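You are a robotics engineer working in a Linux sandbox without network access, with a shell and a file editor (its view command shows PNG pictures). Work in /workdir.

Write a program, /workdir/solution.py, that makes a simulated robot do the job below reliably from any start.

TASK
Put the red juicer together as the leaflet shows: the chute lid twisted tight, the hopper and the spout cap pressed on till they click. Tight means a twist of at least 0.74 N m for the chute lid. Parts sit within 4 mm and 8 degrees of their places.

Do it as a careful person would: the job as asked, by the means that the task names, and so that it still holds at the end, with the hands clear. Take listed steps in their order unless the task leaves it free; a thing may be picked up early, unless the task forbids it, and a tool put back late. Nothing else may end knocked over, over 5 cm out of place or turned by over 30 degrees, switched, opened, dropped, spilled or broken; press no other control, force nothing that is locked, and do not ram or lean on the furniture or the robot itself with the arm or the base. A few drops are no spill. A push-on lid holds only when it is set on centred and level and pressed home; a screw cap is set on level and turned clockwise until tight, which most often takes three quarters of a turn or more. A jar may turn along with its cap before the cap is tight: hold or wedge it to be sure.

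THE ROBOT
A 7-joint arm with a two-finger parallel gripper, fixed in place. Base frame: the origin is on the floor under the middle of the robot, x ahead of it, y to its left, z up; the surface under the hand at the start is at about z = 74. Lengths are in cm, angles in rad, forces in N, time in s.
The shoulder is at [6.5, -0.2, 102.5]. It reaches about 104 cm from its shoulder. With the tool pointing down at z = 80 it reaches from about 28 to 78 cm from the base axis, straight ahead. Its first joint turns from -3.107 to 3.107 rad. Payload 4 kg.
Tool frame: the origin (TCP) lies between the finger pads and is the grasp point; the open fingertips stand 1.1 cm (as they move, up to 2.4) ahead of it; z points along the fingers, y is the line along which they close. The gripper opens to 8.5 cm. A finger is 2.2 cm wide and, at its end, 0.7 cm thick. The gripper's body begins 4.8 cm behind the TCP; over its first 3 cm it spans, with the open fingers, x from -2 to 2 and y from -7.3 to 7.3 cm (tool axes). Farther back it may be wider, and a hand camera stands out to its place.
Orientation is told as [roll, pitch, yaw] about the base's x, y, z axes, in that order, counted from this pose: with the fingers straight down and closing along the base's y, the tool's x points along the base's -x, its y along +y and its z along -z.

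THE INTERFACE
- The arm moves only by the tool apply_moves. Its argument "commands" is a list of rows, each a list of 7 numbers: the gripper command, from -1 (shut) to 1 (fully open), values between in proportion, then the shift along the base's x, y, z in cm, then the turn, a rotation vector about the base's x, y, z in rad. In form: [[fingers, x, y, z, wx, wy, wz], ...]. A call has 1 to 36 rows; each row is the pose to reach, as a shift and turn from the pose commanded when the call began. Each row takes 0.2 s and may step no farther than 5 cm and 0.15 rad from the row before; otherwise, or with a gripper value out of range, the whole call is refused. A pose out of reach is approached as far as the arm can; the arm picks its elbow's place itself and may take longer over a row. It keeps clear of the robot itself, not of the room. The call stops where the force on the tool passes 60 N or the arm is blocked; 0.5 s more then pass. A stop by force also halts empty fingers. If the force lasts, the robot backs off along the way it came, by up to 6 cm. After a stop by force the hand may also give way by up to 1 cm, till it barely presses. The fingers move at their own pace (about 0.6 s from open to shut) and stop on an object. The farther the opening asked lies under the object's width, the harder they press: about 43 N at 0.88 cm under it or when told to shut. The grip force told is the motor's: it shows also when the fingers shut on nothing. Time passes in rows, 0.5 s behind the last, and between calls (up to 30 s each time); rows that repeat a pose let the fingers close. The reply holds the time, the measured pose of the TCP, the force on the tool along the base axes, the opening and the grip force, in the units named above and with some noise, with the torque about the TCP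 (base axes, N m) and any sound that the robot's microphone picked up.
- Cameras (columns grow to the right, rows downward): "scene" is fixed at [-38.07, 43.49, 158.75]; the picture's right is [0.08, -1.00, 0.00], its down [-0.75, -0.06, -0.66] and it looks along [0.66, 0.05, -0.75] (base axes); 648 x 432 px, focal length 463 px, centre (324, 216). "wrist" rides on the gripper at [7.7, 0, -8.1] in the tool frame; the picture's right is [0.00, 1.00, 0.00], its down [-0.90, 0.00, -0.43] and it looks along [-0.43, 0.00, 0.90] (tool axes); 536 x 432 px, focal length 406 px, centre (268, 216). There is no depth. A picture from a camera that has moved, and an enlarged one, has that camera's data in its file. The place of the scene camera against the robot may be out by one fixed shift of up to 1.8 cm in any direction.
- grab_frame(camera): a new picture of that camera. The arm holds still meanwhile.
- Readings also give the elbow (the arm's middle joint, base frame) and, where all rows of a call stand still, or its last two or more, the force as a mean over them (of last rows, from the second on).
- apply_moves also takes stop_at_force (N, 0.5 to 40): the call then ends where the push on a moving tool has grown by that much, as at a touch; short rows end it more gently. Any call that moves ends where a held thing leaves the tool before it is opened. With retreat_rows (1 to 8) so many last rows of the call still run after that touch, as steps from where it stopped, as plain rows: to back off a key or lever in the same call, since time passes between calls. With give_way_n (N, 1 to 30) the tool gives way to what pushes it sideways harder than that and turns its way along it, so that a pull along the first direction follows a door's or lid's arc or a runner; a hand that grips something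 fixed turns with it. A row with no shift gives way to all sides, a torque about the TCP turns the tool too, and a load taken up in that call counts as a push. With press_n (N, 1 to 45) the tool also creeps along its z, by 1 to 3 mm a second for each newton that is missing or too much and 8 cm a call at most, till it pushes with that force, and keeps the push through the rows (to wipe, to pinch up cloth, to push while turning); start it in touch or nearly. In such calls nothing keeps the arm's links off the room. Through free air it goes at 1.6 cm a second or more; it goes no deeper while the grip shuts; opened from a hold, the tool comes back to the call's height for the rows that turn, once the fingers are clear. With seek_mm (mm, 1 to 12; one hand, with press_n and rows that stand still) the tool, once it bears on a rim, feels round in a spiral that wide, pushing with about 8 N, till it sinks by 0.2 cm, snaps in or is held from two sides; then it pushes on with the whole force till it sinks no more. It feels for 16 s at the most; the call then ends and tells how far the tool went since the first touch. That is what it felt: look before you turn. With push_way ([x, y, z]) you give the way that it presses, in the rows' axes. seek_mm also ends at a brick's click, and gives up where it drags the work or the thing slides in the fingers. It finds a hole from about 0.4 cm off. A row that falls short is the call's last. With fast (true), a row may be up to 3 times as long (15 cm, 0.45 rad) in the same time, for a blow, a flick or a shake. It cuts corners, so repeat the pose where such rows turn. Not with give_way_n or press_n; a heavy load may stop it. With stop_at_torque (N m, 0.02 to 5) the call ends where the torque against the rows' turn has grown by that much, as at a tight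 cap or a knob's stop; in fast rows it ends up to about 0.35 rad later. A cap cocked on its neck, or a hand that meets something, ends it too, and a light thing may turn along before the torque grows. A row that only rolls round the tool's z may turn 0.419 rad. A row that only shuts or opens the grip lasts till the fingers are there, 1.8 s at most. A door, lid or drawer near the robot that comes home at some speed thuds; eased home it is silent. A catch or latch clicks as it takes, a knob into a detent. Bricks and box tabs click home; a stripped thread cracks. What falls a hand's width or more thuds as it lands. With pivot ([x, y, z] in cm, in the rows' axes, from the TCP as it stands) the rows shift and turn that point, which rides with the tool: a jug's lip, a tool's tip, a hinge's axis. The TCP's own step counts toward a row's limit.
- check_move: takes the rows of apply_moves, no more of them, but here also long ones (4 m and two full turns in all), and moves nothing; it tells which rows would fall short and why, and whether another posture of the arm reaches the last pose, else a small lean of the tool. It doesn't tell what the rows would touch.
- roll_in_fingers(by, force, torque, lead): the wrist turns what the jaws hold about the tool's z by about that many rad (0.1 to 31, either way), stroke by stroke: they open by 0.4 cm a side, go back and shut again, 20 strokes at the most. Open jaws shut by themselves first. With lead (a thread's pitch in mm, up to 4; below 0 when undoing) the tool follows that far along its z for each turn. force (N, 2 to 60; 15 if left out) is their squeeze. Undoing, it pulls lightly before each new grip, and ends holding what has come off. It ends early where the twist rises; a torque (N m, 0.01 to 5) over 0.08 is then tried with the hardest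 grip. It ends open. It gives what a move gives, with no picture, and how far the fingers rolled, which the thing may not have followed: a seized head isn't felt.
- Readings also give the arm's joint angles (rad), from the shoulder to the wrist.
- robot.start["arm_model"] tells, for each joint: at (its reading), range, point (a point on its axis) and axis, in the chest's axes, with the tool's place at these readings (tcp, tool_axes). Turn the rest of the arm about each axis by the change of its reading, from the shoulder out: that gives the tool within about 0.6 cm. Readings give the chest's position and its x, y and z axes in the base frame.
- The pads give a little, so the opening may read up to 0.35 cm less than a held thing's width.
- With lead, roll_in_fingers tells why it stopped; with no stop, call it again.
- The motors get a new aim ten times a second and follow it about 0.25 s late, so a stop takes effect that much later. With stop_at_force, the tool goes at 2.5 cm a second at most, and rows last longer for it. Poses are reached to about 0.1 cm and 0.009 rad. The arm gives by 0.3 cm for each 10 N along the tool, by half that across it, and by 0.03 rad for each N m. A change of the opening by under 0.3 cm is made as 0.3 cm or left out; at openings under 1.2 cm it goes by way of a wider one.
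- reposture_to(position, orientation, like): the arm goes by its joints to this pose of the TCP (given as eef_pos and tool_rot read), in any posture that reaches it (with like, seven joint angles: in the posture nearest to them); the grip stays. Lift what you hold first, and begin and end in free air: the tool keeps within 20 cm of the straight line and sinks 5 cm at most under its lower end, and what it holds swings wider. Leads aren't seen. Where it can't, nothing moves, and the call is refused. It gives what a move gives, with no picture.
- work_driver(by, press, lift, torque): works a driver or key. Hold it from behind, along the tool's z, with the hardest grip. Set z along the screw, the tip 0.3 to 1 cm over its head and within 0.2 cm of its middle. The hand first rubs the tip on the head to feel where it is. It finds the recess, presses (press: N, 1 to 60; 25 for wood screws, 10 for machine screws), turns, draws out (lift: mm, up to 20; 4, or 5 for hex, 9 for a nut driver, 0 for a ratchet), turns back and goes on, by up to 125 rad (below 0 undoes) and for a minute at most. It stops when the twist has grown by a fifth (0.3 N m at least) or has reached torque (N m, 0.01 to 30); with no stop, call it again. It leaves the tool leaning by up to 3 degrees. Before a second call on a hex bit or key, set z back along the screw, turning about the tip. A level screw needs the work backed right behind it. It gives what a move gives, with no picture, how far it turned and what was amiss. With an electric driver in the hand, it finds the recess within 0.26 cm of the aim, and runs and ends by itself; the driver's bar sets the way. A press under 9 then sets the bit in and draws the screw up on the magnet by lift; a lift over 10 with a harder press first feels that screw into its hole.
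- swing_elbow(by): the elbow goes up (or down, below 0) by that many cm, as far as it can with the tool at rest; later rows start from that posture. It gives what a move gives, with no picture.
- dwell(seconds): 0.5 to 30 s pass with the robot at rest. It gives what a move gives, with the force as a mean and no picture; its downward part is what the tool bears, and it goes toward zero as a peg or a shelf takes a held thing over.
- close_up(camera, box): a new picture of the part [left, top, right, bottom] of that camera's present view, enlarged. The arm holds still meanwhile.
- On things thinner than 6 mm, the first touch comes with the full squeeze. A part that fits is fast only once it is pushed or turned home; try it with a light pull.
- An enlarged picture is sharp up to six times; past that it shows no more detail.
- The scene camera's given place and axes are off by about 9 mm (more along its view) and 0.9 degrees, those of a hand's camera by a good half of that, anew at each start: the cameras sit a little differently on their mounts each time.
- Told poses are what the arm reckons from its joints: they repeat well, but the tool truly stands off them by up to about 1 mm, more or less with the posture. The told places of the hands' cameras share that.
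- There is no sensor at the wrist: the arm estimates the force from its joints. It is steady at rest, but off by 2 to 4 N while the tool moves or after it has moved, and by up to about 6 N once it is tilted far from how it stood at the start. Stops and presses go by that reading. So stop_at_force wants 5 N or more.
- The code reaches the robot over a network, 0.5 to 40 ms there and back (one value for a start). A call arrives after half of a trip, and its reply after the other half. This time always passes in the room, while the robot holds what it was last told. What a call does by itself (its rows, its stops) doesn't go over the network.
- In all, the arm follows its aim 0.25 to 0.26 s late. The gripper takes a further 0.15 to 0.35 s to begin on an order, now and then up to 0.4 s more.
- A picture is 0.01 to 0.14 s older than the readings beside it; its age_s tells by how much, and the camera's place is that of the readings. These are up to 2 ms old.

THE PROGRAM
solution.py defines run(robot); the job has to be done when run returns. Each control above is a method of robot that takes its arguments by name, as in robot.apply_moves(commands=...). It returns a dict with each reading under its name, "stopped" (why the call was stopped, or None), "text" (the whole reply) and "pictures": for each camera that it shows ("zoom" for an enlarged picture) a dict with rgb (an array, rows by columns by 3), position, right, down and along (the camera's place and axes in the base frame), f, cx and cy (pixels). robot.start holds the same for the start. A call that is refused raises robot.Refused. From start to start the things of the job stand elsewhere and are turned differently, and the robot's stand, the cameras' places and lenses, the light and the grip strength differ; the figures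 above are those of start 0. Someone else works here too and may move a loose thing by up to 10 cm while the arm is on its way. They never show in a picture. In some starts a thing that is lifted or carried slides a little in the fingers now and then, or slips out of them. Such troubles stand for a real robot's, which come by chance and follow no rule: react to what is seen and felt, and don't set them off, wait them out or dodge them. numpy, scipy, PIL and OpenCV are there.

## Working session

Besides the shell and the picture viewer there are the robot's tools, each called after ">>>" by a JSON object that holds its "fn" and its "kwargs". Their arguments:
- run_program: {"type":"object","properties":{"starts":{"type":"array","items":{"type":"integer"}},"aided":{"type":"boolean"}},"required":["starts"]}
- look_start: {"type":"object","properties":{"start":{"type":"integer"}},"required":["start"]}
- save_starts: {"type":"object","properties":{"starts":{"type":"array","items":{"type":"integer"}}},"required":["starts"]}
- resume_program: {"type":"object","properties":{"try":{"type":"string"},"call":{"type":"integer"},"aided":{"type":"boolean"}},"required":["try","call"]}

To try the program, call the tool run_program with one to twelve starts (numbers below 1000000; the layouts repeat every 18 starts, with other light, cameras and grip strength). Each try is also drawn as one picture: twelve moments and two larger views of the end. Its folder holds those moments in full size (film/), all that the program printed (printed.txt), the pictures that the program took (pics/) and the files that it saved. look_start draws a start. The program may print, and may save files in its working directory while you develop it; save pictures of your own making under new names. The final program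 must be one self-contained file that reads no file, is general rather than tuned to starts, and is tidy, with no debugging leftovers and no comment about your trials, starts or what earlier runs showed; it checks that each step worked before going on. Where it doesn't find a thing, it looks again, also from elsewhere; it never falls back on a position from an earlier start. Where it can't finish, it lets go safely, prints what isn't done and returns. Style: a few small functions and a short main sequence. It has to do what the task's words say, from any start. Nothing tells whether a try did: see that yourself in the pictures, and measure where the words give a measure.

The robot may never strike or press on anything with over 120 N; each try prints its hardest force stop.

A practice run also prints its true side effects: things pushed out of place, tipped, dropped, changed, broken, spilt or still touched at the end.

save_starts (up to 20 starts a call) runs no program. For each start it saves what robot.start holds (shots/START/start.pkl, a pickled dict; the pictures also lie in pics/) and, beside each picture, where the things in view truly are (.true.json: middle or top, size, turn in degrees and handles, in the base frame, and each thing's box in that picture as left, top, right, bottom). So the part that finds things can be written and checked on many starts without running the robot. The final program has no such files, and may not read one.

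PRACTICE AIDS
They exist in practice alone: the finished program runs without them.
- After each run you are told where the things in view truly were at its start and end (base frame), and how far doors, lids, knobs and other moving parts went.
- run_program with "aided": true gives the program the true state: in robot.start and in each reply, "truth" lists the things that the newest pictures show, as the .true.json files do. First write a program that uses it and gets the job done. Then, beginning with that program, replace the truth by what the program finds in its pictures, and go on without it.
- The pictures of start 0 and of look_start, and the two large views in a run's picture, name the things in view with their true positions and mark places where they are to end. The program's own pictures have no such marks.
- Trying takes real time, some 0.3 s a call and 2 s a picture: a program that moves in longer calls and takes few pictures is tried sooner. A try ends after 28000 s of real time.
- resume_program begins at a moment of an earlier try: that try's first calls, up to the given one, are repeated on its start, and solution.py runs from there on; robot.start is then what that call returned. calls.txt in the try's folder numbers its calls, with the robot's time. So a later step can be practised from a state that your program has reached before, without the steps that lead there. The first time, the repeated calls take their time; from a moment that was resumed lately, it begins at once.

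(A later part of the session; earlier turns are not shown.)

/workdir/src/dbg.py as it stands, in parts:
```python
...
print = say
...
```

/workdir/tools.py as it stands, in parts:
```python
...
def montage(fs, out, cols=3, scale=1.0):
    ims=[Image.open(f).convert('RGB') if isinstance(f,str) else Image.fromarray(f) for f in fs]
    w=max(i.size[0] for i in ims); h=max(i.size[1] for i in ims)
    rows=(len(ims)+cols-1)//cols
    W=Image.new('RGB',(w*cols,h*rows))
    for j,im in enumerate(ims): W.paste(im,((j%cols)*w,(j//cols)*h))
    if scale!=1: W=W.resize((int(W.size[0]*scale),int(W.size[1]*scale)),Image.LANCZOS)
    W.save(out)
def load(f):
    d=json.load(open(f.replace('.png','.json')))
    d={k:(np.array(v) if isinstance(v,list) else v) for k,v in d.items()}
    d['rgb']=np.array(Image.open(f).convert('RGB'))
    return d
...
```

>>> {"fn": "run_program", "kwargs": {"starts": [0,2,4,7,9,13,16,17], "aided": true}}

```text
start 0: the program ran to its end; ended at 470 s after 238 calls; force stops 0; side effects: none; picture: runs/039_start0/film.png
truly, at the start (base frame, cm): motor base middle [26.0, 39.8, 82.2], turned -45.0 degrees; juice beaker middle [33.7, 56.2, 78.8], turned 15.0 degrees; pulp beaker middle [41.1, 43.9, 78.8], turned 143.0 degrees; froth sieve middle [66.6, 34.0, 75.5], turned 1.0 degrees; shaft seal middle [51.3, 39.3, 74.7], turned 144.0 degrees; juicing bowl middle [-1.1, 67.0, 77.6], turned 46.0 degrees; wiper cage middle [6.6, 54.3, 76.5], turned -40.0 degrees; cone strainer middle [19.6, 67.2, 76.8], turned -54.0 degrees; screw auger middle [52.7, 50.5, 78.4], turned 134.0 degrees; food pusher middle [45.8, 10.6, 79.6], turned -17.0 degrees; spout cap middle [12.7, 38.8, 75.0], turned -153.0 degrees; chute lid middle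 [59.2, 20.0, 79.6], turned -125.0 degrees; feed hopper middle [39.1, 19.0, 76.2], turned 48.0 degrees
truly, at the end (base frame, cm): motor base middle [26.0, 39.8, 82.2], turned -45.0 degrees; juice beaker middle [17.6, 48.2, 79.4], turned 22.0 degrees; pulp beaker middle [34.3, 31.6, 79.4], turned 143.0 degrees; froth sieve middle [17.7, 48.2, 84.1], turned 16.0 degrees; shaft seal middle [26.0, 39.8, 87.2], turned 139.0 degrees; juicing bowl middle [25.9, 39.6, 90.1], turned -45.0 degrees; wiper cage middle [6.6, 54.3, 76.5], turned -40.0 degrees; cone strainer middle [19.6, 67.2, 76.8], turned -54.0 degrees; screw auger middle [52.7, 50.5, 78.4], turned 134.0 degrees; food pusher middle [45.8, 10.6, 79.6], turned -17.0 degrees; spout cap middle [18.7, 47.1, 90.6], turned 125.0 degrees; chute lid middle [59.2, 20.0, 79.6], turned -125.0 degrees; feed hopper middle [39.1, 19.0, 76.2], turned 48.0 degrees; green tray right inner wall middle [-6.5, 76.5, 74.1], turned to -0.0 degrees (shut 90.0, open 0.0)
truly, parts that move: green tray right inner wall turns from 90 (shut) to 0 (open) degrees: -0 at the start, -0 to -0 on the way, -0 at the end; green tray right wall top turns from 90 (shut) to 0 (open) degrees: -0 at the start, -0 to -0 on the way, -0 at the end; green tray right outer wall turns from 90 (shut) to 0 (open) degrees: 0 at the start, 0 to 0 on the way, 0 at the end; green tray right front ear turns from 90 (shut) to 0 (open) degrees: -0 at the start, -0 to -0 on the way, -0 at the end
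   TIGHT at [-8.3 -5.5  0. ] gap 0.97 later -0.11
   MOVED spout cap [12.7, 38.8, 75.0] -> [16.3, 42.0, 75.0] -149.0 0 at None 52
Trying again: the fingers met something at the spout cap.
Stopped: enough. Not done: wiper cage, cone strainer, screw auger, chute lid, feed hopper, food pusher.

start 2: the program ran to its end; ended at 97 s after 44 calls; force stops 0; side effects: none; picture: runs/039_start2/film.png
truly, at the start (base frame, cm): motor base middle [35.0, 42.4, 82.2], turned -47.0 degrees; juice beaker middle [40.5, 69.2, 78.8], turned -110.0 degrees; pulp beaker middle [53.2, 53.9, 78.8], turned 137.0 degrees; froth sieve middle [58.6, 37.9, 75.5], turned -47.0 degrees; shaft seal middle [54.8, 30.3, 74.7], turned 23.0 degrees; juicing bowl middle [6.0, 69.3, 77.6], turned -118.0 degrees; wiper cage middle [15.8, 56.4, 76.5], turned -44.0 degrees; cone strainer middle [26.0, 67.1, 76.8], turned 43.0 degrees; screw auger middle [80.7, 35.3, 78.4], turned 35.0 degrees; food pusher middle [58.3, 11.7, 79.6], turned 128.0 degrees; spout cap middle [43.5, 55.0, 75.0], turned -72.0 degrees; chute lid middle [72.2, 47.7, 79.6], turned 81.0 degrees; feed hopper middle [49.9, 20.3, 76.2], turned 44.0 degrees
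truly, at the end (base frame, cm): motor base middle [35.0, 42.4, 82.2], turned -47.0 degrees; juice beaker middle [40.5, 69.2, 78.8], turned -110.0 degrees; pulp beaker middle [53.2, 53.9, 78.8], turned 137.0 degrees; froth sieve middle [58.6, 37.9, 75.5], turned -47.0 degrees; shaft seal middle [54.8, 30.3, 74.7], turned 23.0 degrees; juicing bowl middle [6.0, 69.3, 77.6], turned -118.0 degrees; wiper cage middle [15.8, 56.4, 76.5], turned -44.0 degrees; cone strainer middle [26.0, 67.1, 76.8], turned 43.0 degrees; screw auger middle [80.7, 35.3, 78.4], turned 35.0 degrees; food pusher middle [58.3, 11.7, 79.6], turned 128.0 degrees; spout cap middle [49.7, 60.8, 75.0], turned -75.0 degrees; chute lid middle [72.2, 47.7, 79.6], turned 81.0 degrees; feed hopper middle [49.9, 20.3, 76.2], turned 44.0 degrees; red juicer leaflet middle [51.8, 84.7, 87.3], turned -44.0 degrees
truly, parts that move: green tray right inner wall turns from 90 (shut) to 0 (open) degrees: -0 at the start, -0 to -0 on the way, -0 at the end; green tray right wall top turns from 90 (shut) to 0 (open) degrees: -0 at the start, -0 to -0 on the way, -0 at the end; green tray right outer wall turns from 90 (shut) to 0 (open) degrees: 0 at the start, 0 to 0 on the way, 0 at the end
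   TIGHT at [-7.1  5.9  0. ] gap 1.08 later -9.00
   MOVED spout cap [43.5, 55.0, 75.0] -> [49.5, 60.6, 75.0] -75.0 0 at None 44
Stopped: the spout cap is not where it should be. Not done: juice beaker, pulp beaker, froth sieve, shaft seal, juicing bowl, spout cap, wiper cage, cone strainer, screw auger, chute lid, feed hopper, food pusher.

start 4: the program ran to its end; ended at 470 s after 291 calls; force stops 0; side effects: none; picture: runs/039_start4/film.png
truly, at the start (base frame, cm): motor base middle [40.5, 33.6, 82.2], turned -44.0 degrees; juice beaker middle [43.8, 53.1, 78.8], turned 20.0 degrees; pulp beaker middle [55.9, 45.0, 78.8], turned -93.0 degrees; froth sieve middle [65.9, 36.7, 75.5], turned 25.0 degrees; shaft seal middle [62.6, -2.7, 74.7], turned -132.0 degrees; juicing bowl middle [18.4, 65.3, 77.6], turned 43.0 degrees; wiper cage middle [19.4, 47.1, 76.5], turned -46.0 degrees; cone strainer middle [32.8, 61.1, 76.8], turned -43.0 degrees; screw auger middle [75.9, 27.6, 78.4], turned 75.0 degrees; food pusher middle [81.7, 18.3, 79.6], turned -108.0 degrees; spout cap middle [39.0, 20.6, 75.0], turned -147.0 degrees; feed hopper middle [57.7, 16.5, 76.2], turned -58.0 degrees
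truly, at the end (base frame, cm): motor base middle [39.3, 36.4, 82.2], turned -46.0 degrees; juice beaker middle [31.1, 44.9, 79.4], turned 27.0 degrees; pulp beaker middle [47.4, 28.0, 79.4], turned -95.0 degrees; froth sieve middle [31.0, 45.1, 84.1], turned 25.0 degrees; shaft seal middle [39.3, 36.4, 87.2], turned -131.0 degrees; juicing bowl middle [39.2, 36.2, 90.1], turned -46.0 degrees; wiper cage middle [19.4, 47.1, 76.5], turned -46.0 degrees; cone strainer middle [32.8, 61.1, 76.8], turned -43.0 degrees; screw auger middle [75.9, 27.6, 78.4], turned 75.0 degrees; spout cap middle [32.2, 43.8, 90.6], turned -1.0 degrees; chute lid middle [70.9, 9.7, 79.6], turned 42.0 degrees; feed hopper middle [57.7, 16.5, 76.2], turned -58.0 degrees; red juicer leaflet middle [54.3, 76.4, 87.3], turned -57.0 degrees; green tray right inner wall middle [7.7, 69.4, 74.1], turned to -0.0 degrees (shut 90.0, open 0.0)
truly, parts that move: green tray right inner wall turns from 90 (shut) to 0 (open) degrees: -0 at the start, -0 to -0 on the way, -0 at the end; green tray right back ear turns from 90 (shut) to 0 (open) degrees: 0 at the start, 0 to 0 on the way, 0 at the end; green tray right wall top turns from 90 (shut) to 0 (open) degrees: -0 at the start, -0 to -0 on the way, -0 at the end; green tray right outer wall turns from 90 (shut) to 0 (open) degrees: 0 at the start, 0 to 0 on the way, 0 at the end; green tray right front ear turns from 90 (shut) to 0 (open) degrees: -0 at the start, -0 to -0 on the way, -0 at the end
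   MOVED motor base [40.5, 33.6, 82.2] -> [39.3, 36.4, 82.2] -46.0 0 at None 16
Trying again: the views of the motor base do not agree.
   TIGHT at [-13.3  -5.8   0. ] gap 0.39 later -9.00
   MOVED spout cap [39.0, 20.6, 75.0] -> [25.7, 42.1, 75.0] 24.0 0 at None 101
Trying again: the spout cap is not where it should be.
   ASIDE spout cap [25.6 42.2] -> [58.8  5.1] miss [-0.01  0.1   0.05] yaw 0 tilt 0
   MOVED juice beaker [43.7, 53.0, 80.7] -> [31.2, 45.0, 82.9] 27.0 0 at spout cap 159
   lowered juicing bowl [-0.01 -0.17  0.33]
Stopped: enough. Not done: wiper cage, cone strainer, screw auger, chute lid, feed hopper, food pusher.

start 7: the program ran to its end; ended at 795 s after 322 calls; force stops 0; side effects: none; picture: runs/039_start7/film.png
truly, at the start (base frame, cm): motor base middle [22.9, 37.7, 82.2], turned -45.0 degrees; juice beaker middle [55.8, 47.0, 78.8], turned -42.0 degrees; pulp beaker middle [38.7, 41.8, 78.8], turned -72.0 degrees; froth sieve middle [42.5, 55.4, 75.5], turned -126.0 degrees; shaft seal middle [44.2, 11.0, 74.7], turned -98.0 degrees; juicing bowl middle [-0.2, 67.9, 77.6], turned 46.0 degrees; wiper cage middle [6.2, 53.9, 76.5], turned -45.0 degrees; cone strainer middle [17.7, 65.2, 76.8], turned 170.0 degrees; screw auger middle [49.1, 29.6, 78.4], turned 106.0 degrees; food pusher middle [68.1, 26.3, 79.6], turned 113.0 degrees; spout cap middle [27.6, 50.7, 75.0], turned 44.0 degrees; chute lid middle [56.8, 15.2, 79.6], turned 40.0 degrees; feed hopper middle [39.4, 20.1, 76.2], turned 34.0 degrees
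truly, at the end (base frame, cm): motor base middle [22.9, 37.7, 82.2], turned -45.0 degrees; juice beaker middle [55.8, 47.0, 78.8], turned -42.0 degrees; pulp beaker middle [38.7, 41.8, 78.8], turned -72.0 degrees; froth sieve middle [42.5, 55.4, 75.5], turned -126.0 degrees; shaft seal middle [44.2, 11.0, 74.7], turned -98.0 degrees; juicing bowl middle [-0.2, 67.9, 77.6], turned 46.0 degrees; wiper cage middle [6.2, 53.9, 76.5], turned -45.0 degrees; cone strainer middle [17.7, 65.2, 76.8], turned 170.0 degrees; screw auger middle [49.1, 29.6, 78.4], turned 106.0 degrees; food pusher middle [68.1, 26.3, 79.6], turned 113.0 degrees; spout cap middle [22.7, 28.6, 75.0], turned -165.0 degrees; chute lid middle [56.8, 15.2, 79.6], turned 40.0 degrees; feed hopper middle [39.4, 20.1, 76.2], turned 34.0 degrees
truly, parts that move: green tray right inner wall turns from 90 (shut) to 0 (open) degrees: -0 at the start, -0 to -0 on the way, -0 at the end; green tray right wall top turns from 90 (shut) to 0 (open) degrees: -0 at the start, -0 to -0 on the way, -0 at the end; green tray right front ear turns from 90 (shut) to 0 (open) degrees: -0 at the start, -0 to -0 on the way, -0 at the end
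   TIGHT at [ 6.3 -6.5  0. ] gap 0.85 later -9.00
   MOVED spout cap [27.6, 50.7, 75.0] -> [22.7, 28.6, 75.0] -165.0 0 at None 58
Trying again: the juicing bowl has moved.
Trying again: the juicing bowl has moved.
Trying again: the juicing bowl has moved.
Trying again: the juicing bowl has moved.
Trying again: the juicing bowl has moved.
Stopped: the juice beaker could not be fitted. Not done: juice beaker, pulp beaker, froth sieve, shaft seal, juicing bowl, spout cap, wiper cage, cone strainer, screw auger, chute lid, feed hopper, food pusher.

start 9: the program ran to its end; ended at 943 s after 410 calls; force stops 0; side effects: none; picture: runs/039_start9/film.png
truly, at the start (base frame, cm): motor base middle [43.6, 36.3, 82.2], turned -45.0 degrees; juice beaker middle [56.0, 47.1, 78.8], turned -168.0 degrees; pulp beaker middle [60.9, 36.3, 78.8], turned -45.0 degrees; froth sieve middle [75.5, 9.5, 75.5], turned 140.0 degrees; shaft seal middle [69.3, 1.4, 74.7], turned 161.0 degrees; juicing bowl middle [20.5, 66.9, 77.6], turned 43.0 degrees; wiper cage middle [22.8, 50.0, 76.5], turned -47.0 degrees; cone strainer middle [38.8, 62.3, 76.8], turned -44.0 degrees; screw auger middle [68.8, 27.2, 78.4], turned 22.0 degrees; food pusher middle [64.1, 6.9, 79.6], turned -77.0 degrees; spout cap middle [44.5, 20.9, 75.0], turned -1.0 degrees; chute lid middle [74.8, 44.4, 79.6], turned 66.0 degrees; feed hopper middle [57.7, 16.0, 76.2], turned 130.0 degrees
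truly, at the end (base frame, cm): motor base middle [43.6, 36.3, 82.2], turned -45.0 degrees; juice beaker middle [35.4, 44.7, 79.4], turned -176.0 degrees; pulp beaker middle [52.0, 27.9, 79.4], turned -42.0 degrees; froth sieve middle [35.3, 44.7, 84.1], turned 139.0 degrees; shaft seal middle [43.6, 36.3, 87.2], turned 168.0 degrees; juicing bowl middle [43.5, 36.1, 90.1], turned -45.0 degrees; wiper cage middle [22.8, 50.0, 76.5], turned -47.0 degrees; cone strainer middle [38.8, 62.3, 76.8], turned -44.0 degrees; screw auger middle [68.8, 27.2, 78.4], turned 22.0 degrees; food pusher middle [64.1, 6.9, 79.6], turned -77.0 degrees; chute lid middle [74.8, 44.4, 79.6], turned 66.0 degrees; feed hopper middle [57.7, 16.0, 76.2], turned 130.0 degrees
truly, parts that move: green tray right inner wall turns from 90 (shut) to 0 (open) degrees: -0 at the start, -0 to -0 on the way, -0 at the end; green tray right wall top turns from 90 (shut) to 0 (open) degrees: -0 at the start, -0 to -0 on the way, -0 at the end; green tray right outer wall turns from 90 (shut) to 0 (open) degrees: 0 at the start, 0 to 0 on the way, 0 at the end; green tray right front ear turns from 90 (shut) to 0 (open) degrees: -0 at the start, -0 to -0 on the way, -0 at the end; green tray right back ear turns from 90 (shut) to 0 (open) degrees: 0 at the start, 0 to 0 on the way, 0 at the end
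   TIGHT at [ 6.7 -5.7  0. ] gap 0.62 later -0.04
   MOVED spout cap [44.5, 20.9, 75.0] -> [44.4, 27.6, 75.0] -4.0 0 at None 51
Trying again: the fingers met something at the spout cap.
Trying again: the spout cap is nowhere to be seen.
Trying again: the spout cap is nowhere to be seen.
Trying again: the spout cap is nowhere to be seen.
Trying again: the spout cap is nowhere to be seen.
Stopped: the spout cap could not be fitted. Not done: spout cap, wiper cage, cone strainer, screw auger, chute lid, feed hopper, food pusher.

start 13: the program ran to its end; ended at 312 s after 190 calls; force stops 0; side effects: none; picture: runs/039_start13/film.png
truly, at the start (base frame, cm): motor base middle [48.3, 14.4, 82.2], turned -89.0 degrees; juice beaker middle [62.8, 24.8, 78.8], turned 127.0 degrees; pulp beaker middle [62.5, 3.6, 78.8], turned -96.0 degrees; froth sieve middle [79.9, -10.1, 75.5], turned 79.0 degrees; shaft seal middle [66.7, -12.4, 74.7], turned -58.0 degrees; juicing bowl middle [54.0, 52.1, 77.6], turned 0.0 degrees; wiper cage middle [46.3, 38.5, 76.5], turned -94.0 degrees; cone strainer middle [74.1, 39.8, 76.8], turned -56.0 degrees; screw auger middle [77.2, 1.8, 78.4], turned 137.0 degrees; food pusher middle [57.0, -10.6, 79.6], turned 83.0 degrees; spout cap middle [58.5, 16.3, 75.0], turned 93.0 degrees; chute lid middle [56.8, -23.1, 79.6], turned 173.0 degrees; feed hopper middle [46.0, -8.8, 76.2], turned -1.0 degrees
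truly, at the end (base frame, cm): motor base middle [48.3, 14.4, 82.2], turned -89.0 degrees; juice beaker middle [48.2, 26.2, 79.4], turned 125.0 degrees; pulp beaker middle [48.5, 2.5, 79.4], turned -91.0 degrees; froth sieve middle [48.1, 26.2, 84.1], turned 44.0 degrees; shaft seal middle [48.3, 14.4, 87.2], turned -52.0 degrees; juicing bowl middle [48.1, 14.3, 90.1], turned -89.0 degrees; wiper cage middle [46.3, 38.5, 76.5], turned -94.0 degrees; cone strainer middle [74.1, 39.8, 76.8], turned -56.0 degrees; screw auger middle [77.2, 1.8, 78.4], turned 137.0 degrees; food pusher middle [57.0, -10.6, 79.6], turned 83.0 degrees; spout cap middle [48.1, 24.7, 90.6], turned 79.0 degrees; chute lid middle [56.8, -23.1, 79.6], turned 173.0 degrees; feed hopper middle [46.0, -8.8, 76.2], turned -1.0 degrees
truly, parts that move: green tray right inner wall turns from 90 (shut) to 0 (open) degrees: -0 at the start, -0 to -0 on the way, -0 at the end; green tray right wall top turns from 90 (shut) to 0 (open) degrees: -0 at the start, -0 to -0 on the way, -0 at the end; green tray right front ear turns from 90 (shut) to 0 (open) degrees: -0 at the start, -0 to -0 on the way, -0 at the end; green tray right outer wall turns from 90 (shut) to 0 (open) degrees: 0 at the start, 0 to 0 on the way, 0 at the end
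   TIGHT at [15.4 -5.6  0. ] gap 1.14 later -0.22
   MOVED spout cap [58.5, 16.3, 75.0] -> [42.9, -1.1, 75.0] 57.0 0 at None 54
Stopped: enough. Not done: wiper cage, cone strainer, screw auger, chute lid, feed hopper, food pusher.

start 16: the program ran to its end; ended at 461 s after 283 calls; force stops 0; side effects: none; picture: runs/039_start16/film.png
truly, at the start (base frame, cm): motor base middle [28.1, 47.8, 82.2], turned -44.0 degrees; juice beaker middle [27.3, 78.2, 78.8], turned 129.0 degrees; pulp beaker middle [50.3, 52.8, 78.8], turned 69.0 degrees; froth sieve middle [31.0, 65.7, 75.5], turned 114.0 degrees; shaft seal middle [71.3, 45.8, 74.7], turned -112.0 degrees; juicing bowl middle [5.1, 79.7, 77.6], turned 42.0 degrees; wiper cage middle [6.6, 61.1, 76.5], turned -43.0 degrees; cone strainer middle [16.1, 68.8, 76.8], turned -36.0 degrees; screw auger middle [59.3, 41.8, 78.4], turned -147.0 degrees; food pusher middle [48.7, 14.2, 79.6], turned 98.0 degrees; spout cap middle [18.5, 39.5, 75.0], turned -178.0 degrees; chute lid middle [57.9, 24.8, 79.6], turned 43.0 degrees; feed hopper middle [40.0, 24.0, 76.2], turned 133.0 degrees
truly, at the end (base frame, cm): motor base middle [28.1, 47.8, 82.2], turned -44.0 degrees; juice beaker middle [19.6, 56.0, 79.4], turned 44.0 degrees; pulp beaker middle [36.7, 39.5, 79.4], turned 90.0 degrees; froth sieve middle [19.8, 55.9, 84.1], turned 115.0 degrees; shaft seal middle [28.1, 47.8, 87.2], turned -109.0 degrees; juicing bowl middle [28.0, 47.6, 90.1], turned -44.0 degrees; wiper cage middle [6.6, 61.1, 76.5], turned -43.0 degrees; cone strainer middle [16.1, 68.8, 76.8], turned -36.0 degrees; screw auger middle [59.3, 41.8, 78.4], turned -147.0 degrees; food pusher middle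 [48.7, 14.2, 79.6], turned 98.0 degrees; spout cap middle [20.8, 55.0, 90.6], turned 164.0 degrees; chute lid middle [57.9, 24.8, 79.6], turned 43.0 degrees; feed hopper middle [40.0, 24.0, 76.2], turned 133.0 degrees; red juicer leaflet middle [42.6, 89.9, 87.3], turned -47.0 degrees
truly, parts that move: green tray right inner wall turns from 90 (shut) to 0 (open) degrees: -0 at the start, -0 to -0 on the way, -0 at the end; green tray right wall top turns from 90 (shut) to 0 (open) degrees: -0 at the start, -0 to -0 on the way, -0 at the end; green tray right outer wall turns from 90 (shut) to 0 (open) degrees: 0 at the start, 0 to 0 on the way, 0 at the end; green tray right back ear turns from 90 (shut) to 0 (open) degrees: 0 at the start, 0 to 0 on the way, 0 at the end
   TIGHT at [-5.7  7.1  0. ] gap 0.93 later -9.00
   MOVED spout cap [18.5, 39.5, 75.0] -> [29.0, 56.8, 75.0] 127.0 0 at None 52
   ASIDE spout cap [29.  56.8] -> [40.7 59.2] miss [ 0.   -0.02  0.05] yaw 0 tilt 0
Trying again: the pulp beaker does not go into its seat.
Stopped: enough. Not done: wiper cage, cone strainer, screw auger, chute lid, feed hopper, food pusher.

start 17: the program ran to its end; ended at 312 s after 185 calls; force stops 0; side effects: none; picture: runs/039_start17/film.png
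truly, at the start (base frame, cm): motor base middle [33.0, 32.7, 82.2], turned -45.0 degrees; juice beaker middle [36.5, 52.0, 78.8], turned 179.0 degrees; pulp beaker middle [53.2, 31.5, 78.8], turned 43.0 degrees; froth sieve middle [63.6, 49.3, 75.5], turned -77.0 degrees; shaft seal middle [56.8, -2.6, 74.7], turned -101.0 degrees; juicing bowl middle [6.9, 63.0, 77.6], turned 56.0 degrees; wiper cage middle [17.1, 49.5, 76.5], turned -44.0 degrees; cone strainer middle [45.5, 44.5, 76.8], turned 44.0 degrees; screw auger middle [76.5, 28.6, 78.4], turned -75.0 degrees; food pusher middle [53.6, 6.4, 79.6], turned -52.0 degrees; spout cap middle [32.3, 17.2, 75.0], turned -15.0 degrees; chute lid middle [65.6, 12.5, 79.6], turned 48.0 degrees; feed hopper middle [43.6, 10.5, 76.2], turned -140.0 degrees
truly, at the end (base frame, cm): motor base middle [33.0, 32.7, 82.2], turned -45.0 degrees; juice beaker middle [24.6, 41.1, 79.4], turned 178.0 degrees; pulp beaker middle [41.3, 24.3, 79.4], turned 41.0 degrees; froth sieve middle [24.5, 41.2, 84.1], turned -94.0 degrees; shaft seal middle [33.1, 32.7, 87.2], turned -99.0 degrees; juicing bowl middle [33.0, 32.5, 90.1], turned -45.0 degrees; wiper cage middle [17.1, 49.5, 76.5], turned -44.0 degrees; cone strainer middle [45.5, 44.5, 76.8], turned 44.0 degrees; screw auger middle [76.5, 28.6, 78.4], turned -75.0 degrees; food pusher middle [53.6, 6.4, 79.6], turned -52.0 degrees; spout cap middle [25.7, 40.0, 90.6], turned 108.0 degrees; chute lid middle [65.6, 12.5, 79.6], turned 48.0 degrees; feed hopper middle [43.6, 10.5, 76.2], turned -140.0 degrees; green tray right inner wall middle [0.6, 69.4, 74.1], turned to -0.0 degrees (shut 90.0, open 0.0)
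truly, parts that move: green tray right inner wall turns from 90 (shut) to 0 (open) degrees: -0 at the start, -0 to -0 on the way, -0 at the end; green tray right wall top turns from 90 (shut) to 0 (open) degrees: -0 at the start, -0 to -0 on the way, -0 at the end; green tray right outer wall turns from 90 (shut) to 0 (open) degrees: 0 at the start, 0 to 0 on the way, 0 at the end; green tray right back ear turns from 90 (shut) to 0 (open) degrees: 0 at the start, 0 to 0 on the way, 0 at the end
   TIGHT at [7.5 5.6 0. ] gap 1.19 later -0.01
   MOVED spout cap [32.3, 17.2, 75.0] -> [42.2, 31.4, 75.0] -18.0 0 at None 59
Stopped: enough. Not done: wiper cage, cone strainer, screw auger, chute lid, feed hopper, food pusher.
```

```bash
cd /workdir && f(){ grep -v "   part" $1 | cut -c1-230 | sed -e 's/ T \[[^]]*\]//' -e 's/ el \[[^]]*\]//'; }; echo "--- 7"; f runs/039_start7/log.txt | grep -B14 -m1 "Trying"; echo "--- 9";  f runs/039_start9/log.txt | grep -B16 -A4 -m1 "Trying"; echo "--- 16";  f runs/039_start16/log.txt | grep -B62 -m1 "Trying" | head -34
```

```text
--- 7
 #56 apply 3 [23.14, 27.82, 76.81] [0.002, -0.73, 2.091] F [-1.5, -2.9, -0.8] w 3.53 0.2 q 0.6 0.8 0.3 2.4 -1.5 0.9 0.1 ['mean force: [-2.15, -2.65, 0.09]']
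 #57 apply 6 [25.52, 23.86, 83.97] [-0.002, -0.731, 2.091] F [-1.7, -0.4, 0.2] w 3.53 0.0 q 0.5 0.6 0.4 2.3 -1.1 1.0 -0.2 
   MOVED spout cap [27.6, 50.7, 75.0] -> [22.7, 28.6, 75.0] -165.0 0 at None 58
 #58 picture 17 run _b locate look
   fit spout cap 0.56 miss [ 0.04 -0.02  0.18] yaw 0 tilt 0
===== juice beaker t 122.4 cpu 98
 #59 apply 1 [26.15, 22.55, 83.51] [0.003, -0.738, 2.096] F [0.1, -1.4, 0.6] w 4.2 0.1 q 0.4 0.6 0.4 2.3 -1.1 1.0 -0.1 
 #60 picture 18 move_aside grasp locate look
   fit spout cap 0.56 miss [ 0.06 -0.03  0.17] yaw 0 tilt 0
   fit motor base 0.31 miss [-0.12  0.13  0.15] yaw 0 tilt 0
   fit wiper cage 0.25 miss [-0.1   0.3   0.15] yaw 180 tilt 0
   fit juicing bowl 0.01 miss [-0.06 -0.1   0.21] yaw -0 tilt 0
 #61 apply 3 [26.16, 22.55, 83.51] [0.002, -0.738, 2.098] F [0.3, -1.3, 0.5] w 3.53 0.0 q 0.4 0.6 0.4 2.3 -1.1 1.0 -0.1 ['mean force: [0.31, -1.16, 0.53]']
 #62 apply 6 [28.55, 18.5, 90.65] [-0.001, -0.735, 2.098] F [-0.1, -1.0, 0.7] w 3.53 0.1 q 0.4 0.4 0.5 2.2 -0.8 1.2 -0.4 
Trying again: the juicing bowl has moved.
--- 9
 #143 apply 11 [43.19, 35.93, 105.44] [0.009, 0.197, -2.379] F [-0.4, -0.3, -2.0] w 8.53 0.0 q 0.8 0.4 -0.0 1.4 0.0 1.2 -0.0 
 #144 apply 1 [43.25, 35.93, 105.49] [-0.004, 0.202, -2.374] F [-0.5, 0.3, -1.1] w 8.53 0.1 q 0.7 0.4 -0.0 1.4 0.0 1.2 0.0 
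 #145 picture 42 set_in verify locate look
   fit juicing bowl 0.65 miss [-0.02 -0.07  0.05] yaw 0 tilt 0
   fit motor base 0.47 miss [ 0.07 -0.    0.14] yaw -0 tilt 0
===== spout cap t 308.1 cpu 180
 #146 apply 14 [42.98, 29.3, 97.67] [-0.005, -0.162, 2.557] F [0.2, 2.0, -0.6] w 4.23 0.1 q 0.7 0.5 0.3 1.5 -0.3 1.3 -1.0 
 #147 apply 14 [42.63, 22.65, 84.61] [0.0, -0.525, 1.217] F [-0.8, 1.3, -1.1] w 4.23 0.0 q 0.4 0.5 0.2 2.2 -1.4 0.5 -0.9 
 #148 apply 1 [42.66, 22.77, 84.73] [-0.002, -0.526, 1.229] F [-1.3, 0.2, -1.8] w 4.23 0.0 q 0.4 0.5 0.2 2.2 -1.4 0.5 -0.9 
 #149 picture 43 set_in grasp locate look
   fit spout cap 0.51 miss [-0.02 -0.04  0.11] yaw 0 tilt 0
   fit motor base 0.34 miss [ 0.06 -0.03  0.06] yaw -0 tilt 0
 #150 apply 3 [43.74, 25.94, 78.78] [0.004, -0.522, 1.222] F [0.5, -0.5, -0.4] w 4.23 0.1 q 0.4 0.7 0.1 2.2 -1.7 0.5 -0.6 
 #151 picture 44 set_in grasp locate look
   fit spout cap 0.56 miss [-0.04 -0.2   0.17] yaw 0 tilt 0
 #152 apply 5 8 [44.12, 26.61, 77.31] [0.004, -0.522, 1.222] F [-0.8, -3.0, -0.4] w 4.23 0.0 q 0.4 0.7 0.1 2.2 -1.8 0.5 -0.6 ["stopped in row 5: the force on the tool changed by as muc
Trying again: the fingers met something at the spout cap.
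 #153 apply 3 [44.1, 26.61, 77.31] [0.005, -0.52, 1.215] F [-1.8, -3.7, -0.5] w 3.57 0.5 q 0.5 0.7 0.1 2.2 -1.8 0.5 -0.6 ['mean force: [-1.8, -3.63, -0.3]']
 #154 apply 6 [42.94, 23.42, 85.39] [0.004, -0.522, 1.213] F [-0.5, -1.2, -0.9] w 3.57 0.1 q 0.4 0.5 0.2 2.2 -1.3 0.5 -1.0 
 #155 apply 14 [56.37, 17.38, 86.41] [0.005, 0.068, 2.609] F [-1.9, 0.7, -2.5] w 8.47 0.0 q 0.6 0.7 0.3 1.5 -0.2 0.9 -0.7 
 #156 apply 13 [63.7, 13.89, 109.39] [-0.003, 0.398, -2.906] F [-0.5, 2.0, -1.5] w 8.47 0.1 q 0.3 0.4 0.1 1.3 -0.1 1.1 0.0 
--- 16
 #99 picture 29 fit set_in grip look
   fit pulp beaker 0.60 miss [0.05 0.   0.13] yaw 0 tilt 0
   fit pulp beaker 0.60 miss [ 0.05 -0.    0.1 ] yaw 0 tilt 0
   fit motor base 0.61 miss [0.01 0.11 0.15] yaw -0 tilt 0
 #100 apply 8 5.5 [36.43, 39.7, 83.44] [-0.005, 0.103, -1.126] F [0.7, -0.8, 2.0] w 7.77 34.3 q 0.8 0.7 -0.1 1.7 -0.0 0.8 1.2 ["stopped in row 8: the force on the tool changed by as mu
 #101 apply 3 [36.56, 39.75, 84.43] [0.007, 0.103, -1.115] F [0.3, -1.7, -0.7] w 7.77 34.2 q 0.8 0.6 -0.1 1.7 -0.0 0.8 1.2 
 #102 apply 1 [36.54, 39.64, 84.41] [0.0, 0.11, -1.117] F [-0.3, -1.2, 0.0] w 7.77 33.6 q 0.8 0.6 -0.1 1.7 -0.0 0.8 1.2 
 #103 apply 4 9 [36.52, 39.77, 83.43] [-0.004, 0.103, -1.126] F [1.9, -2.6, 6.4] w 7.77 34.2 q 0.8 0.7 -0.1 1.7 -0.0 0.8 1.2 
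 #104 apply 15 9 [36.5, 39.75, 83.45] [-0.007, 0.103, -1.126] F [1.0, -2.5, 1.6] w 7.77 33.8 q 0.8 0.7 -0.1 1.7 -0.0 0.8 1.2 ["stopped in row 6: the force on the tool changed by as mu
 #105 apply 2 [36.45, 39.73, 84.39] [0.007, 0.105, -1.116] F [0.2, -0.7, -1.3] w 7.77 33.7 q 0.8 0.6 -0.1 1.7 -0.0 0.8 1.2 
 #106 apply 1 [36.7, 39.66, 84.47] [-0.002, 0.11, -1.126] F [-0.1, -0.8, -0.7] w 7.77 33.7 q 0.8 0.7 -0.1 1.6 -0.0 0.8 1.2 
 #107 apply 4 9 [36.7, 39.77, 83.46] [0.002, 0.098, -1.115] F [0.3, -3.5, 7.1] w 7.77 34.3 q 0.8 0.7 -0.1 1.7 -0.0 0.8 1.2 
 #108 apply 15 9 [36.65, 39.72, 83.43] [0.0, 0.101, -1.115] F [0.8, -1.9, 0.1] w 7.77 34.1 q 0.8 0.7 -0.1 1.7 -0.0 0.8 1.2 ["stopped in row 7: the force on the tool changed by as much 
 #109 apply 3 [36.59, 39.69, 84.48] [0.002, 0.101, -1.124] F [0.4, -0.9, -2.6] w 7.77 33.8 q 0.8 0.6 -0.1 1.7 -0.0 0.8 1.2 
 #110 apply 1 [36.56, 39.77, 84.32] [-0.002, 0.11, -1.124] F [0.4, -1.1, -0.8] w 7.77 33.4 q 0.8 0.7 -0.1 1.7 -0.0 0.8 1.2 
 #111 apply 1 [36.57, 39.87, 84.5] [0.0, 0.108, -1.124] F [-0.2, -1.1, -0.9] w 7.77 34.1 q 0.8 0.7 -0.1 1.6 -0.0 0.8 1.2 
 #112 apply 1 [36.58, 39.9, 84.36] [0.002, 0.096, -1.114] F [-0.4, -0.9, 0.2] w 7.77 34.2 q 0.8 0.7 -0.1 1.6 -0.0 0.8 1.2 
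 #113 apply 4 9 [36.56, 39.83, 83.41] [0.0, 0.106, -1.126] F [-0.3, -1.8, 5.6] w 7.77 34.4 q 0.8 0.7 -0.1 1.7 -0.0 0.8 1.2 
 #114 apply 15 9 [36.55, 39.8, 83.42] [0.0, 0.106, -1.126] F [-0.1, -1.4, 0.7] w 7.77 33.7 q 0.8 0.7 -0.1 1.7 -0.0 0.8 1.2 ["stopped in row 6: the force on the tool changed by as muc
 #115 apply 3 [36.51, 39.77, 84.45] [0.0, 0.106, -1.117] F [0.5, -1.0, -2.6] w 7.77 33.8 q 0.8 0.7 -0.1 1.6 -0.0 0.8 1.2 
 #116 apply 1 [36.43, 39.89, 84.29] [-0.002, 0.106, -1.117] F [0.9, -1.4, -1.2] w 7.77 33.4 q 0.8 0.7 -0.1 1.6 -0.0 0.8 1.2 
 #117 apply 1 [36.38, 39.78, 84.47] [0.0, 0.107, -1.127] F [0.3, -1.1, -1.2] w 7.77 33.9 q 0.8 0.6 -0.1 1.7 -0.0 0.8 1.2 
 #118 apply 1 [36.43, 39.91, 84.44] [0.0, 0.106, -1.117] F [0.1, -2.1, -1.2] w 7.77 33.3 q 0.8 0.7 -0.1 1.6 -0.0 0.8 1.2 
 #119 apply 4 9 [36.46, 39.83, 83.41] [0.0, 0.106, -1.117] F [-1.1, -0.8, 6.6] w 7.77 34.1 q 0.8 0.7 -0.1 1.7 -0.0 0.8 1.2 
 #120 apply 15 9 [36.48, 39.83, 83.41] [-0.002, 0.105, -1.119] F [-0.7, -1.1, 0.1] w 7.77 33.3 q 0.8 0.7 -0.1 1.7 -0.0 0.8 1.2 ["stopped in row 7: the force on the tool changed by as muc
 #121 apply 3 [36.48, 39.75, 84.42] [0.007, 0.099, -1.126] F [-0.4, -1.4, -1.2] w 7.77 33.2 q 0.8 0.6 -0.1 1.7 -0.0 0.8 1.1 
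 #122 apply 1 [36.37, 39.68, 84.37] [0.0, 0.106, -1.119] F [-0.1, -1.4, -0.3] w 7.77 33.5 q 0.8 0.7 -0.1 1.7 -0.0 0.8 1.2 
 #123 apply 4 9 [36.34, 39.73, 83.43] [-0.001, 0.105, -1.119] F [-1.1, -3.0, 7.1] w 7.77 34.5 q 0.8 0.7 -0.1 1.7 -0.0 0.8 1.2 
 #124 apply 15 9 [36.34, 39.74, 83.43] [-0.001, 0.105, -1.119] F [-0.3, -2.0, 1.1] w 7.77 34.1 q 0.8 0.7 -0.1 1.7 -0.0 0.8 1.2 ["stopped in row 6: the force on the tool changed by as m
 #125 apply 2 [36.3, 39.72, 84.4] [0.0, 0.106, -1.119] F [0.5, -1.3, -1.3] w 7.77 33.9 q 0.8 0.6 -0.1 1.7 -0.0 0.8 1.2 
 #126 apply 1 [36.44, 39.56, 84.39] [0.0, 0.106, -1.128] F [-0.7, -0.5, -0.6] w 7.77 33.9 q 0.8 0.6 -0.1 1.7 -0.0 0.8 1.2 
 #127 apply 4 9 [36.44, 39.55, 83.4] [-0.002, 0.105, -1.117] F [-1.6, -1.3, 7.6] w 7.77 33.5 q 0.8 0.7 -0.1 1.7 -0.0 0.8 1.2 
 #128 apply 15 9 [36.43, 39.56, 83.41] [-0.002, 0.105, -1.119] F [-0.9, -0.2, 2.7] w 7.77 33.7 q 0.8 0.7 -0.1 1.7 -0.0 0.8 1.2 ["stopped in row 6: the force on the tool changed by as 
 #129 apply 3 [36.41, 39.54, 84.43] [-0.002, 0.105, -1.119] F [0.5, 0.4, -1.2] w 7.77 33.8 q 0.8 0.6 -0.1 1.7 -0.0 0.8 1.2 
```

View /workdir/runs/039_start9/film.png

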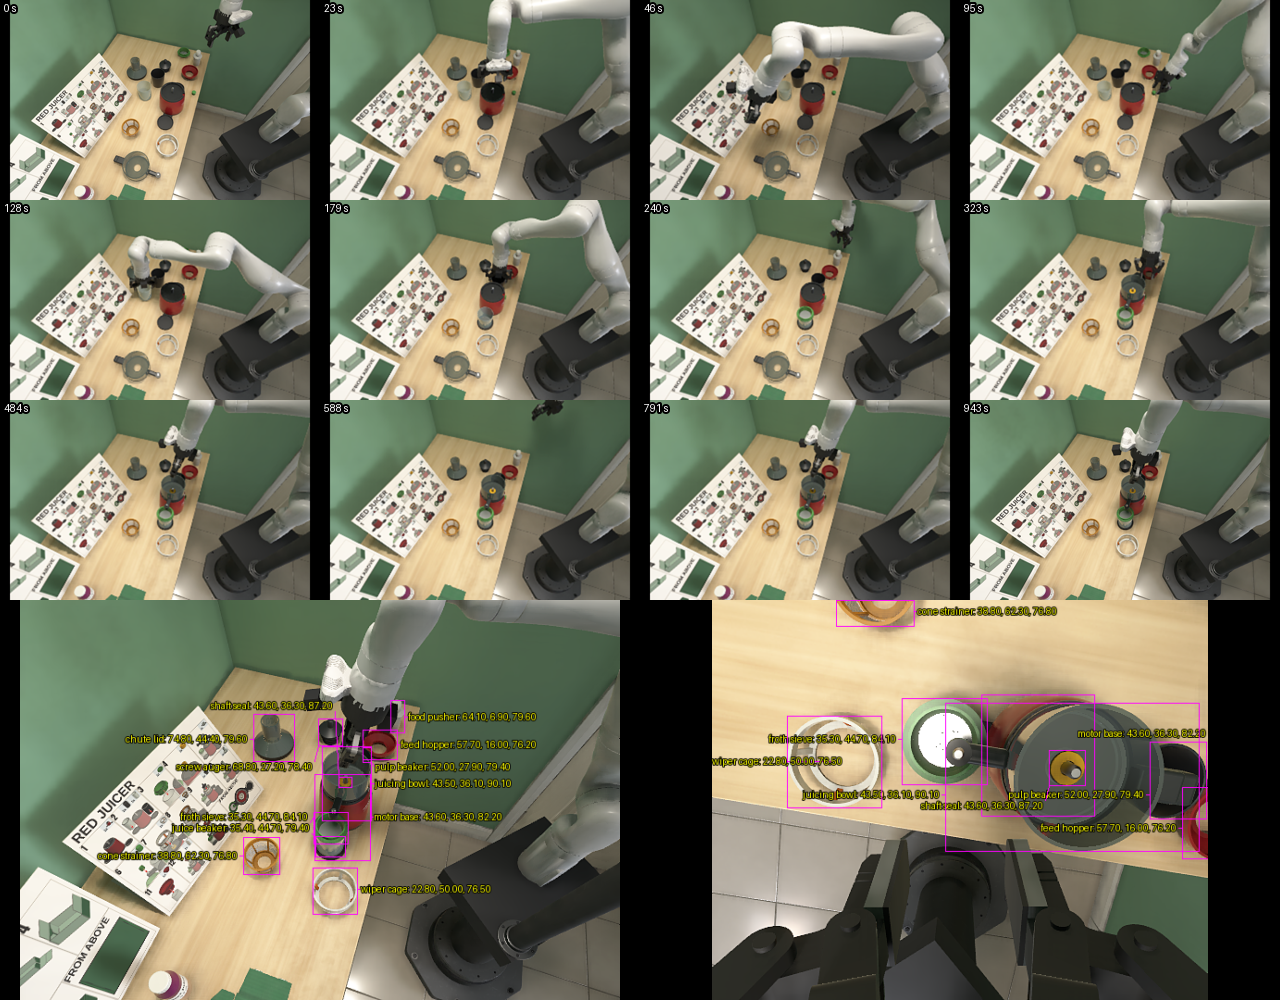

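```bash
cd /workdir && f(){ grep -v "   part" $1 | cut -c1-200 | sed -e 's/ T \[[^]]*\]//' -e 's/ el \[[^]]*\]//'; }; f runs/039_start16/log.txt | sed -n '/===== pulp/,/#99/p' | tail -14;  f runs/039_start16/log.txt | grep -A8 -m1 "Trying"; echo; f runs/039_start0/log.txt | grep -B8 -A1 -m1 "Trying"; python - <<'EOF'
from tools import montage
import glob,pickle
def pic(run,k): 
    fs=sorted(f for f in glob.glob(f'runs/{run}/pics/*.png') if not f.split('/')[-1].startswith('000')); return fs[k-2]
S=pickle.load(open('runs/039_start9/log.pkl','rb'))
seen=[k+2 for k,s in enumerate(S) if k+2>44 and 'spout cap' in s['truth']]; print(seen[:20])
montage([pic('039_start7',18),pic('039_start9',43),pic('039_start9',44)]+[pic('039_start9',k) for k in seen[:3]],'v.png',3,0.9)
EOF
```

```text
 #89 apply 1 [50.47, 52.47, 85.66] [0.002, 0.105, -1.398] F [0.6, -1.1, 0.2] w 8.52 0.1 q 0.7 1.1 -0.4 0.8 0.3 1.3 0.8 
 #90 picture 27 set_in grasp locate look
   fit pulp beaker 0.79 miss [ 0.04  0.02 -0.07] yaw 0 tilt 0
 #91 apply 8 8 [50.28, 52.85, 81.82] [0.0, 0.101, -1.389] F [-0.5, -1.6, 0.7] w 8.52 0.2 q 0.7 1.1 -0.4 0.8 0.3 1.2 0.8 
 #92 apply 3 [50.35, 52.9, 81.94] [-0.002, 0.105, -1.389] F [-0.6, -1.6, 2.5] w 7.89 37.3 q 0.7 1.1 -0.4 0.8 0.3 1.2 0.8 ['mean force: [-0.8, -1.86, 1.7]
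 #93 apply 3 [50.27, 52.84, 83.86] [-0.005, 0.107, -1.391] F [0.2, -0.5, -2.2] w 7.89 36.8 q 0.7 1.1 -0.4 0.8 0.3 1.3 0.8 
 #94 picture 28 fit set_in grip look
   fit pulp beaker 0.64 miss [-0.04  0.08  0.03] yaw 0 tilt 0
   fit pulp beaker 0.66 miss [-0.04  0.08  0.03] yaw 0 tilt 0
 #95 apply 13 [36.49, 39.77, 86.01] [0.003, 0.098, -1.124] F [0.0, -1.8, 0.2] w 7.89 37.0 q 0.5 0.7 -0.5 1.6 0.3 0.9 0.9 
 #96 swing 10 [36.51, 39.72, 86.03] [0.003, 0.096, -1.124] F [0.5, -1.4, -0.7] w 7.89 37.0 q 0.8 0.6 -0.1 1.6 -0.0 0.8 1.2 ['out of reach, approached as 
 #97 apply 1 [36.52, 39.7, 85.87] [0.002, 0.11, -1.115] F [0.3, -1.3, -0.2] w 7.89 37.1 q 0.8 0.6 -0.1 1.6 -0.0 0.8 1.2 
 #98 apply 1 [36.52, 39.69, 86.01] [-0.004, 0.103, -1.126] F [-0.4, -1.5, -0.8] w 7.89 36.6 q 0.8 0.6 -0.1 1.6 -0.0 0.8 1.2 
 #99 picture 29 fit set_in grip look
Trying again: the pulp beaker does not go into its seat.
 #158 apply 13 [50.32, 52.87, 84.31] [0.0, 0.101, -1.389] F [-1.5, -2.7, -1.1] w 7.77 34.0 q 0.8 1.1 -0.1 0.8 -0.0 1.2 0.9 
 #159 apply 1 [50.32, 52.91, 84.4] [0.002, 0.101, -1.398] F [-1.3, -2.2, -0.9] w 7.77 34.3 q 0.8 1.1 -0.1 0.8 -0.0 1.2 0.9 
 #160 apply 11 6 [50.37, 52.9, 82.83] [0.002, 0.103, -1.398] F [0.3, -2.0, 0.2] w 7.77 34.1 q 0.8 1.1 -0.1 0.8 -0.0 1.2 0.9 ["stopped in row 9: the force on
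 #161 apply 3 [50.37, 52.9, 82.83] [0.002, 0.103, -1.398] F [0.5, -1.9, 0.1] w 8.52 0.1 q 0.8 1.1 -0.1 0.8 -0.0 1.2 0.9 ['mean force: [0.45, -1.9, 0.13]']
 #162 apply 8 [50.44, 52.11, 93.32] [0.002, 0.103, -1.398] F [0.7, -0.1, -0.4] w 8.52 0.1 q 0.8 1.0 -0.1 0.6 -0.0 1.5 0.9 
 #163 apply 16 [48.83, 25.34, 109.32] [0.002, 0.405, -2.606] F [-0.2, -0.3, -1.2] w 8.52 0.1 q 0.7 0.2 0.2 1.6 -0.0 1.0 0.0 
 #164 picture 30 find_again views_round view look
 #165 apply 7 [64.21, 40.88, 109.34] [-0.004, 0.395, -2.536] F [-0.6, -0.9, 0.5] w 8.52 0.0 q 0.7 0.7 0.2 0.7 -0.2 1.3 0.1 

   fit cone strainer 0.24 miss [0.07 0.52 0.  ] yaw 0 tilt 0
 #143 apply 3 [15.0, 40.62, 78.72] [0.002, -0.525, 0.871] F [0.7, -0.1, 1.4] w 4.23 0.0 q 1.4 0.7 -0.3 2.4 2.0 0.6 0.4 
 #144 apply 1 [15.12, 40.6, 78.97] [0.002, -0.525, 0.871] F [0.5, 0.1, 1.4] w 4.23 0.1 q 1.3 0.6 -0.3 2.4 2.0 0.6 0.4 
 #145 apply 1 [15.0, 40.7, 78.77] [-0.005, -0.52, 0.874] F [0.2, 0.1, 1.8] w 4.23 0.0 q 1.4 0.7 -0.3 2.4 2.0 0.6 0.5 
 #146 apply 1 [15.12, 40.58, 78.89] [0.001, -0.525, 0.871] F [0.2, 0.0, 1.6] w 4.23 0.0 q 1.3 0.7 -0.3 2.4 2.0 0.6 0.4 
 #147 picture 44 set_in grasp locate look
   fit spout cap 0.63 miss [-0.16 -0.09  0.08] yaw 0 tilt 0
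 #148 apply 5 8 [15.68, 41.44, 76.91] [0.001, -0.525, 0.871] F [-0.5, 1.4, 1.6] w 4.23 0.1 q 1.3 0.7 -0.3 2.4 2.1 0.6 0.4 ["stopped in row 5: the force o
Trying again: the fingers met something at the spout cap.
 #149 apply 3 [15.75, 41.46, 76.92] [0.001, -0.525, 0.871] F [0.3, 1.4, 1.4] w 3.51 0.1 q 1.3 0.7 -0.3 2.4 2.1 0.6 0.4 ['mean force: [-0.07, 1.35, 1.45]
[45, 46, 47, 48, 49, 50, 51, 52, 53, 54, 55, 56, 57, 58, 59, 60, 61, 62, 63, 64]
```

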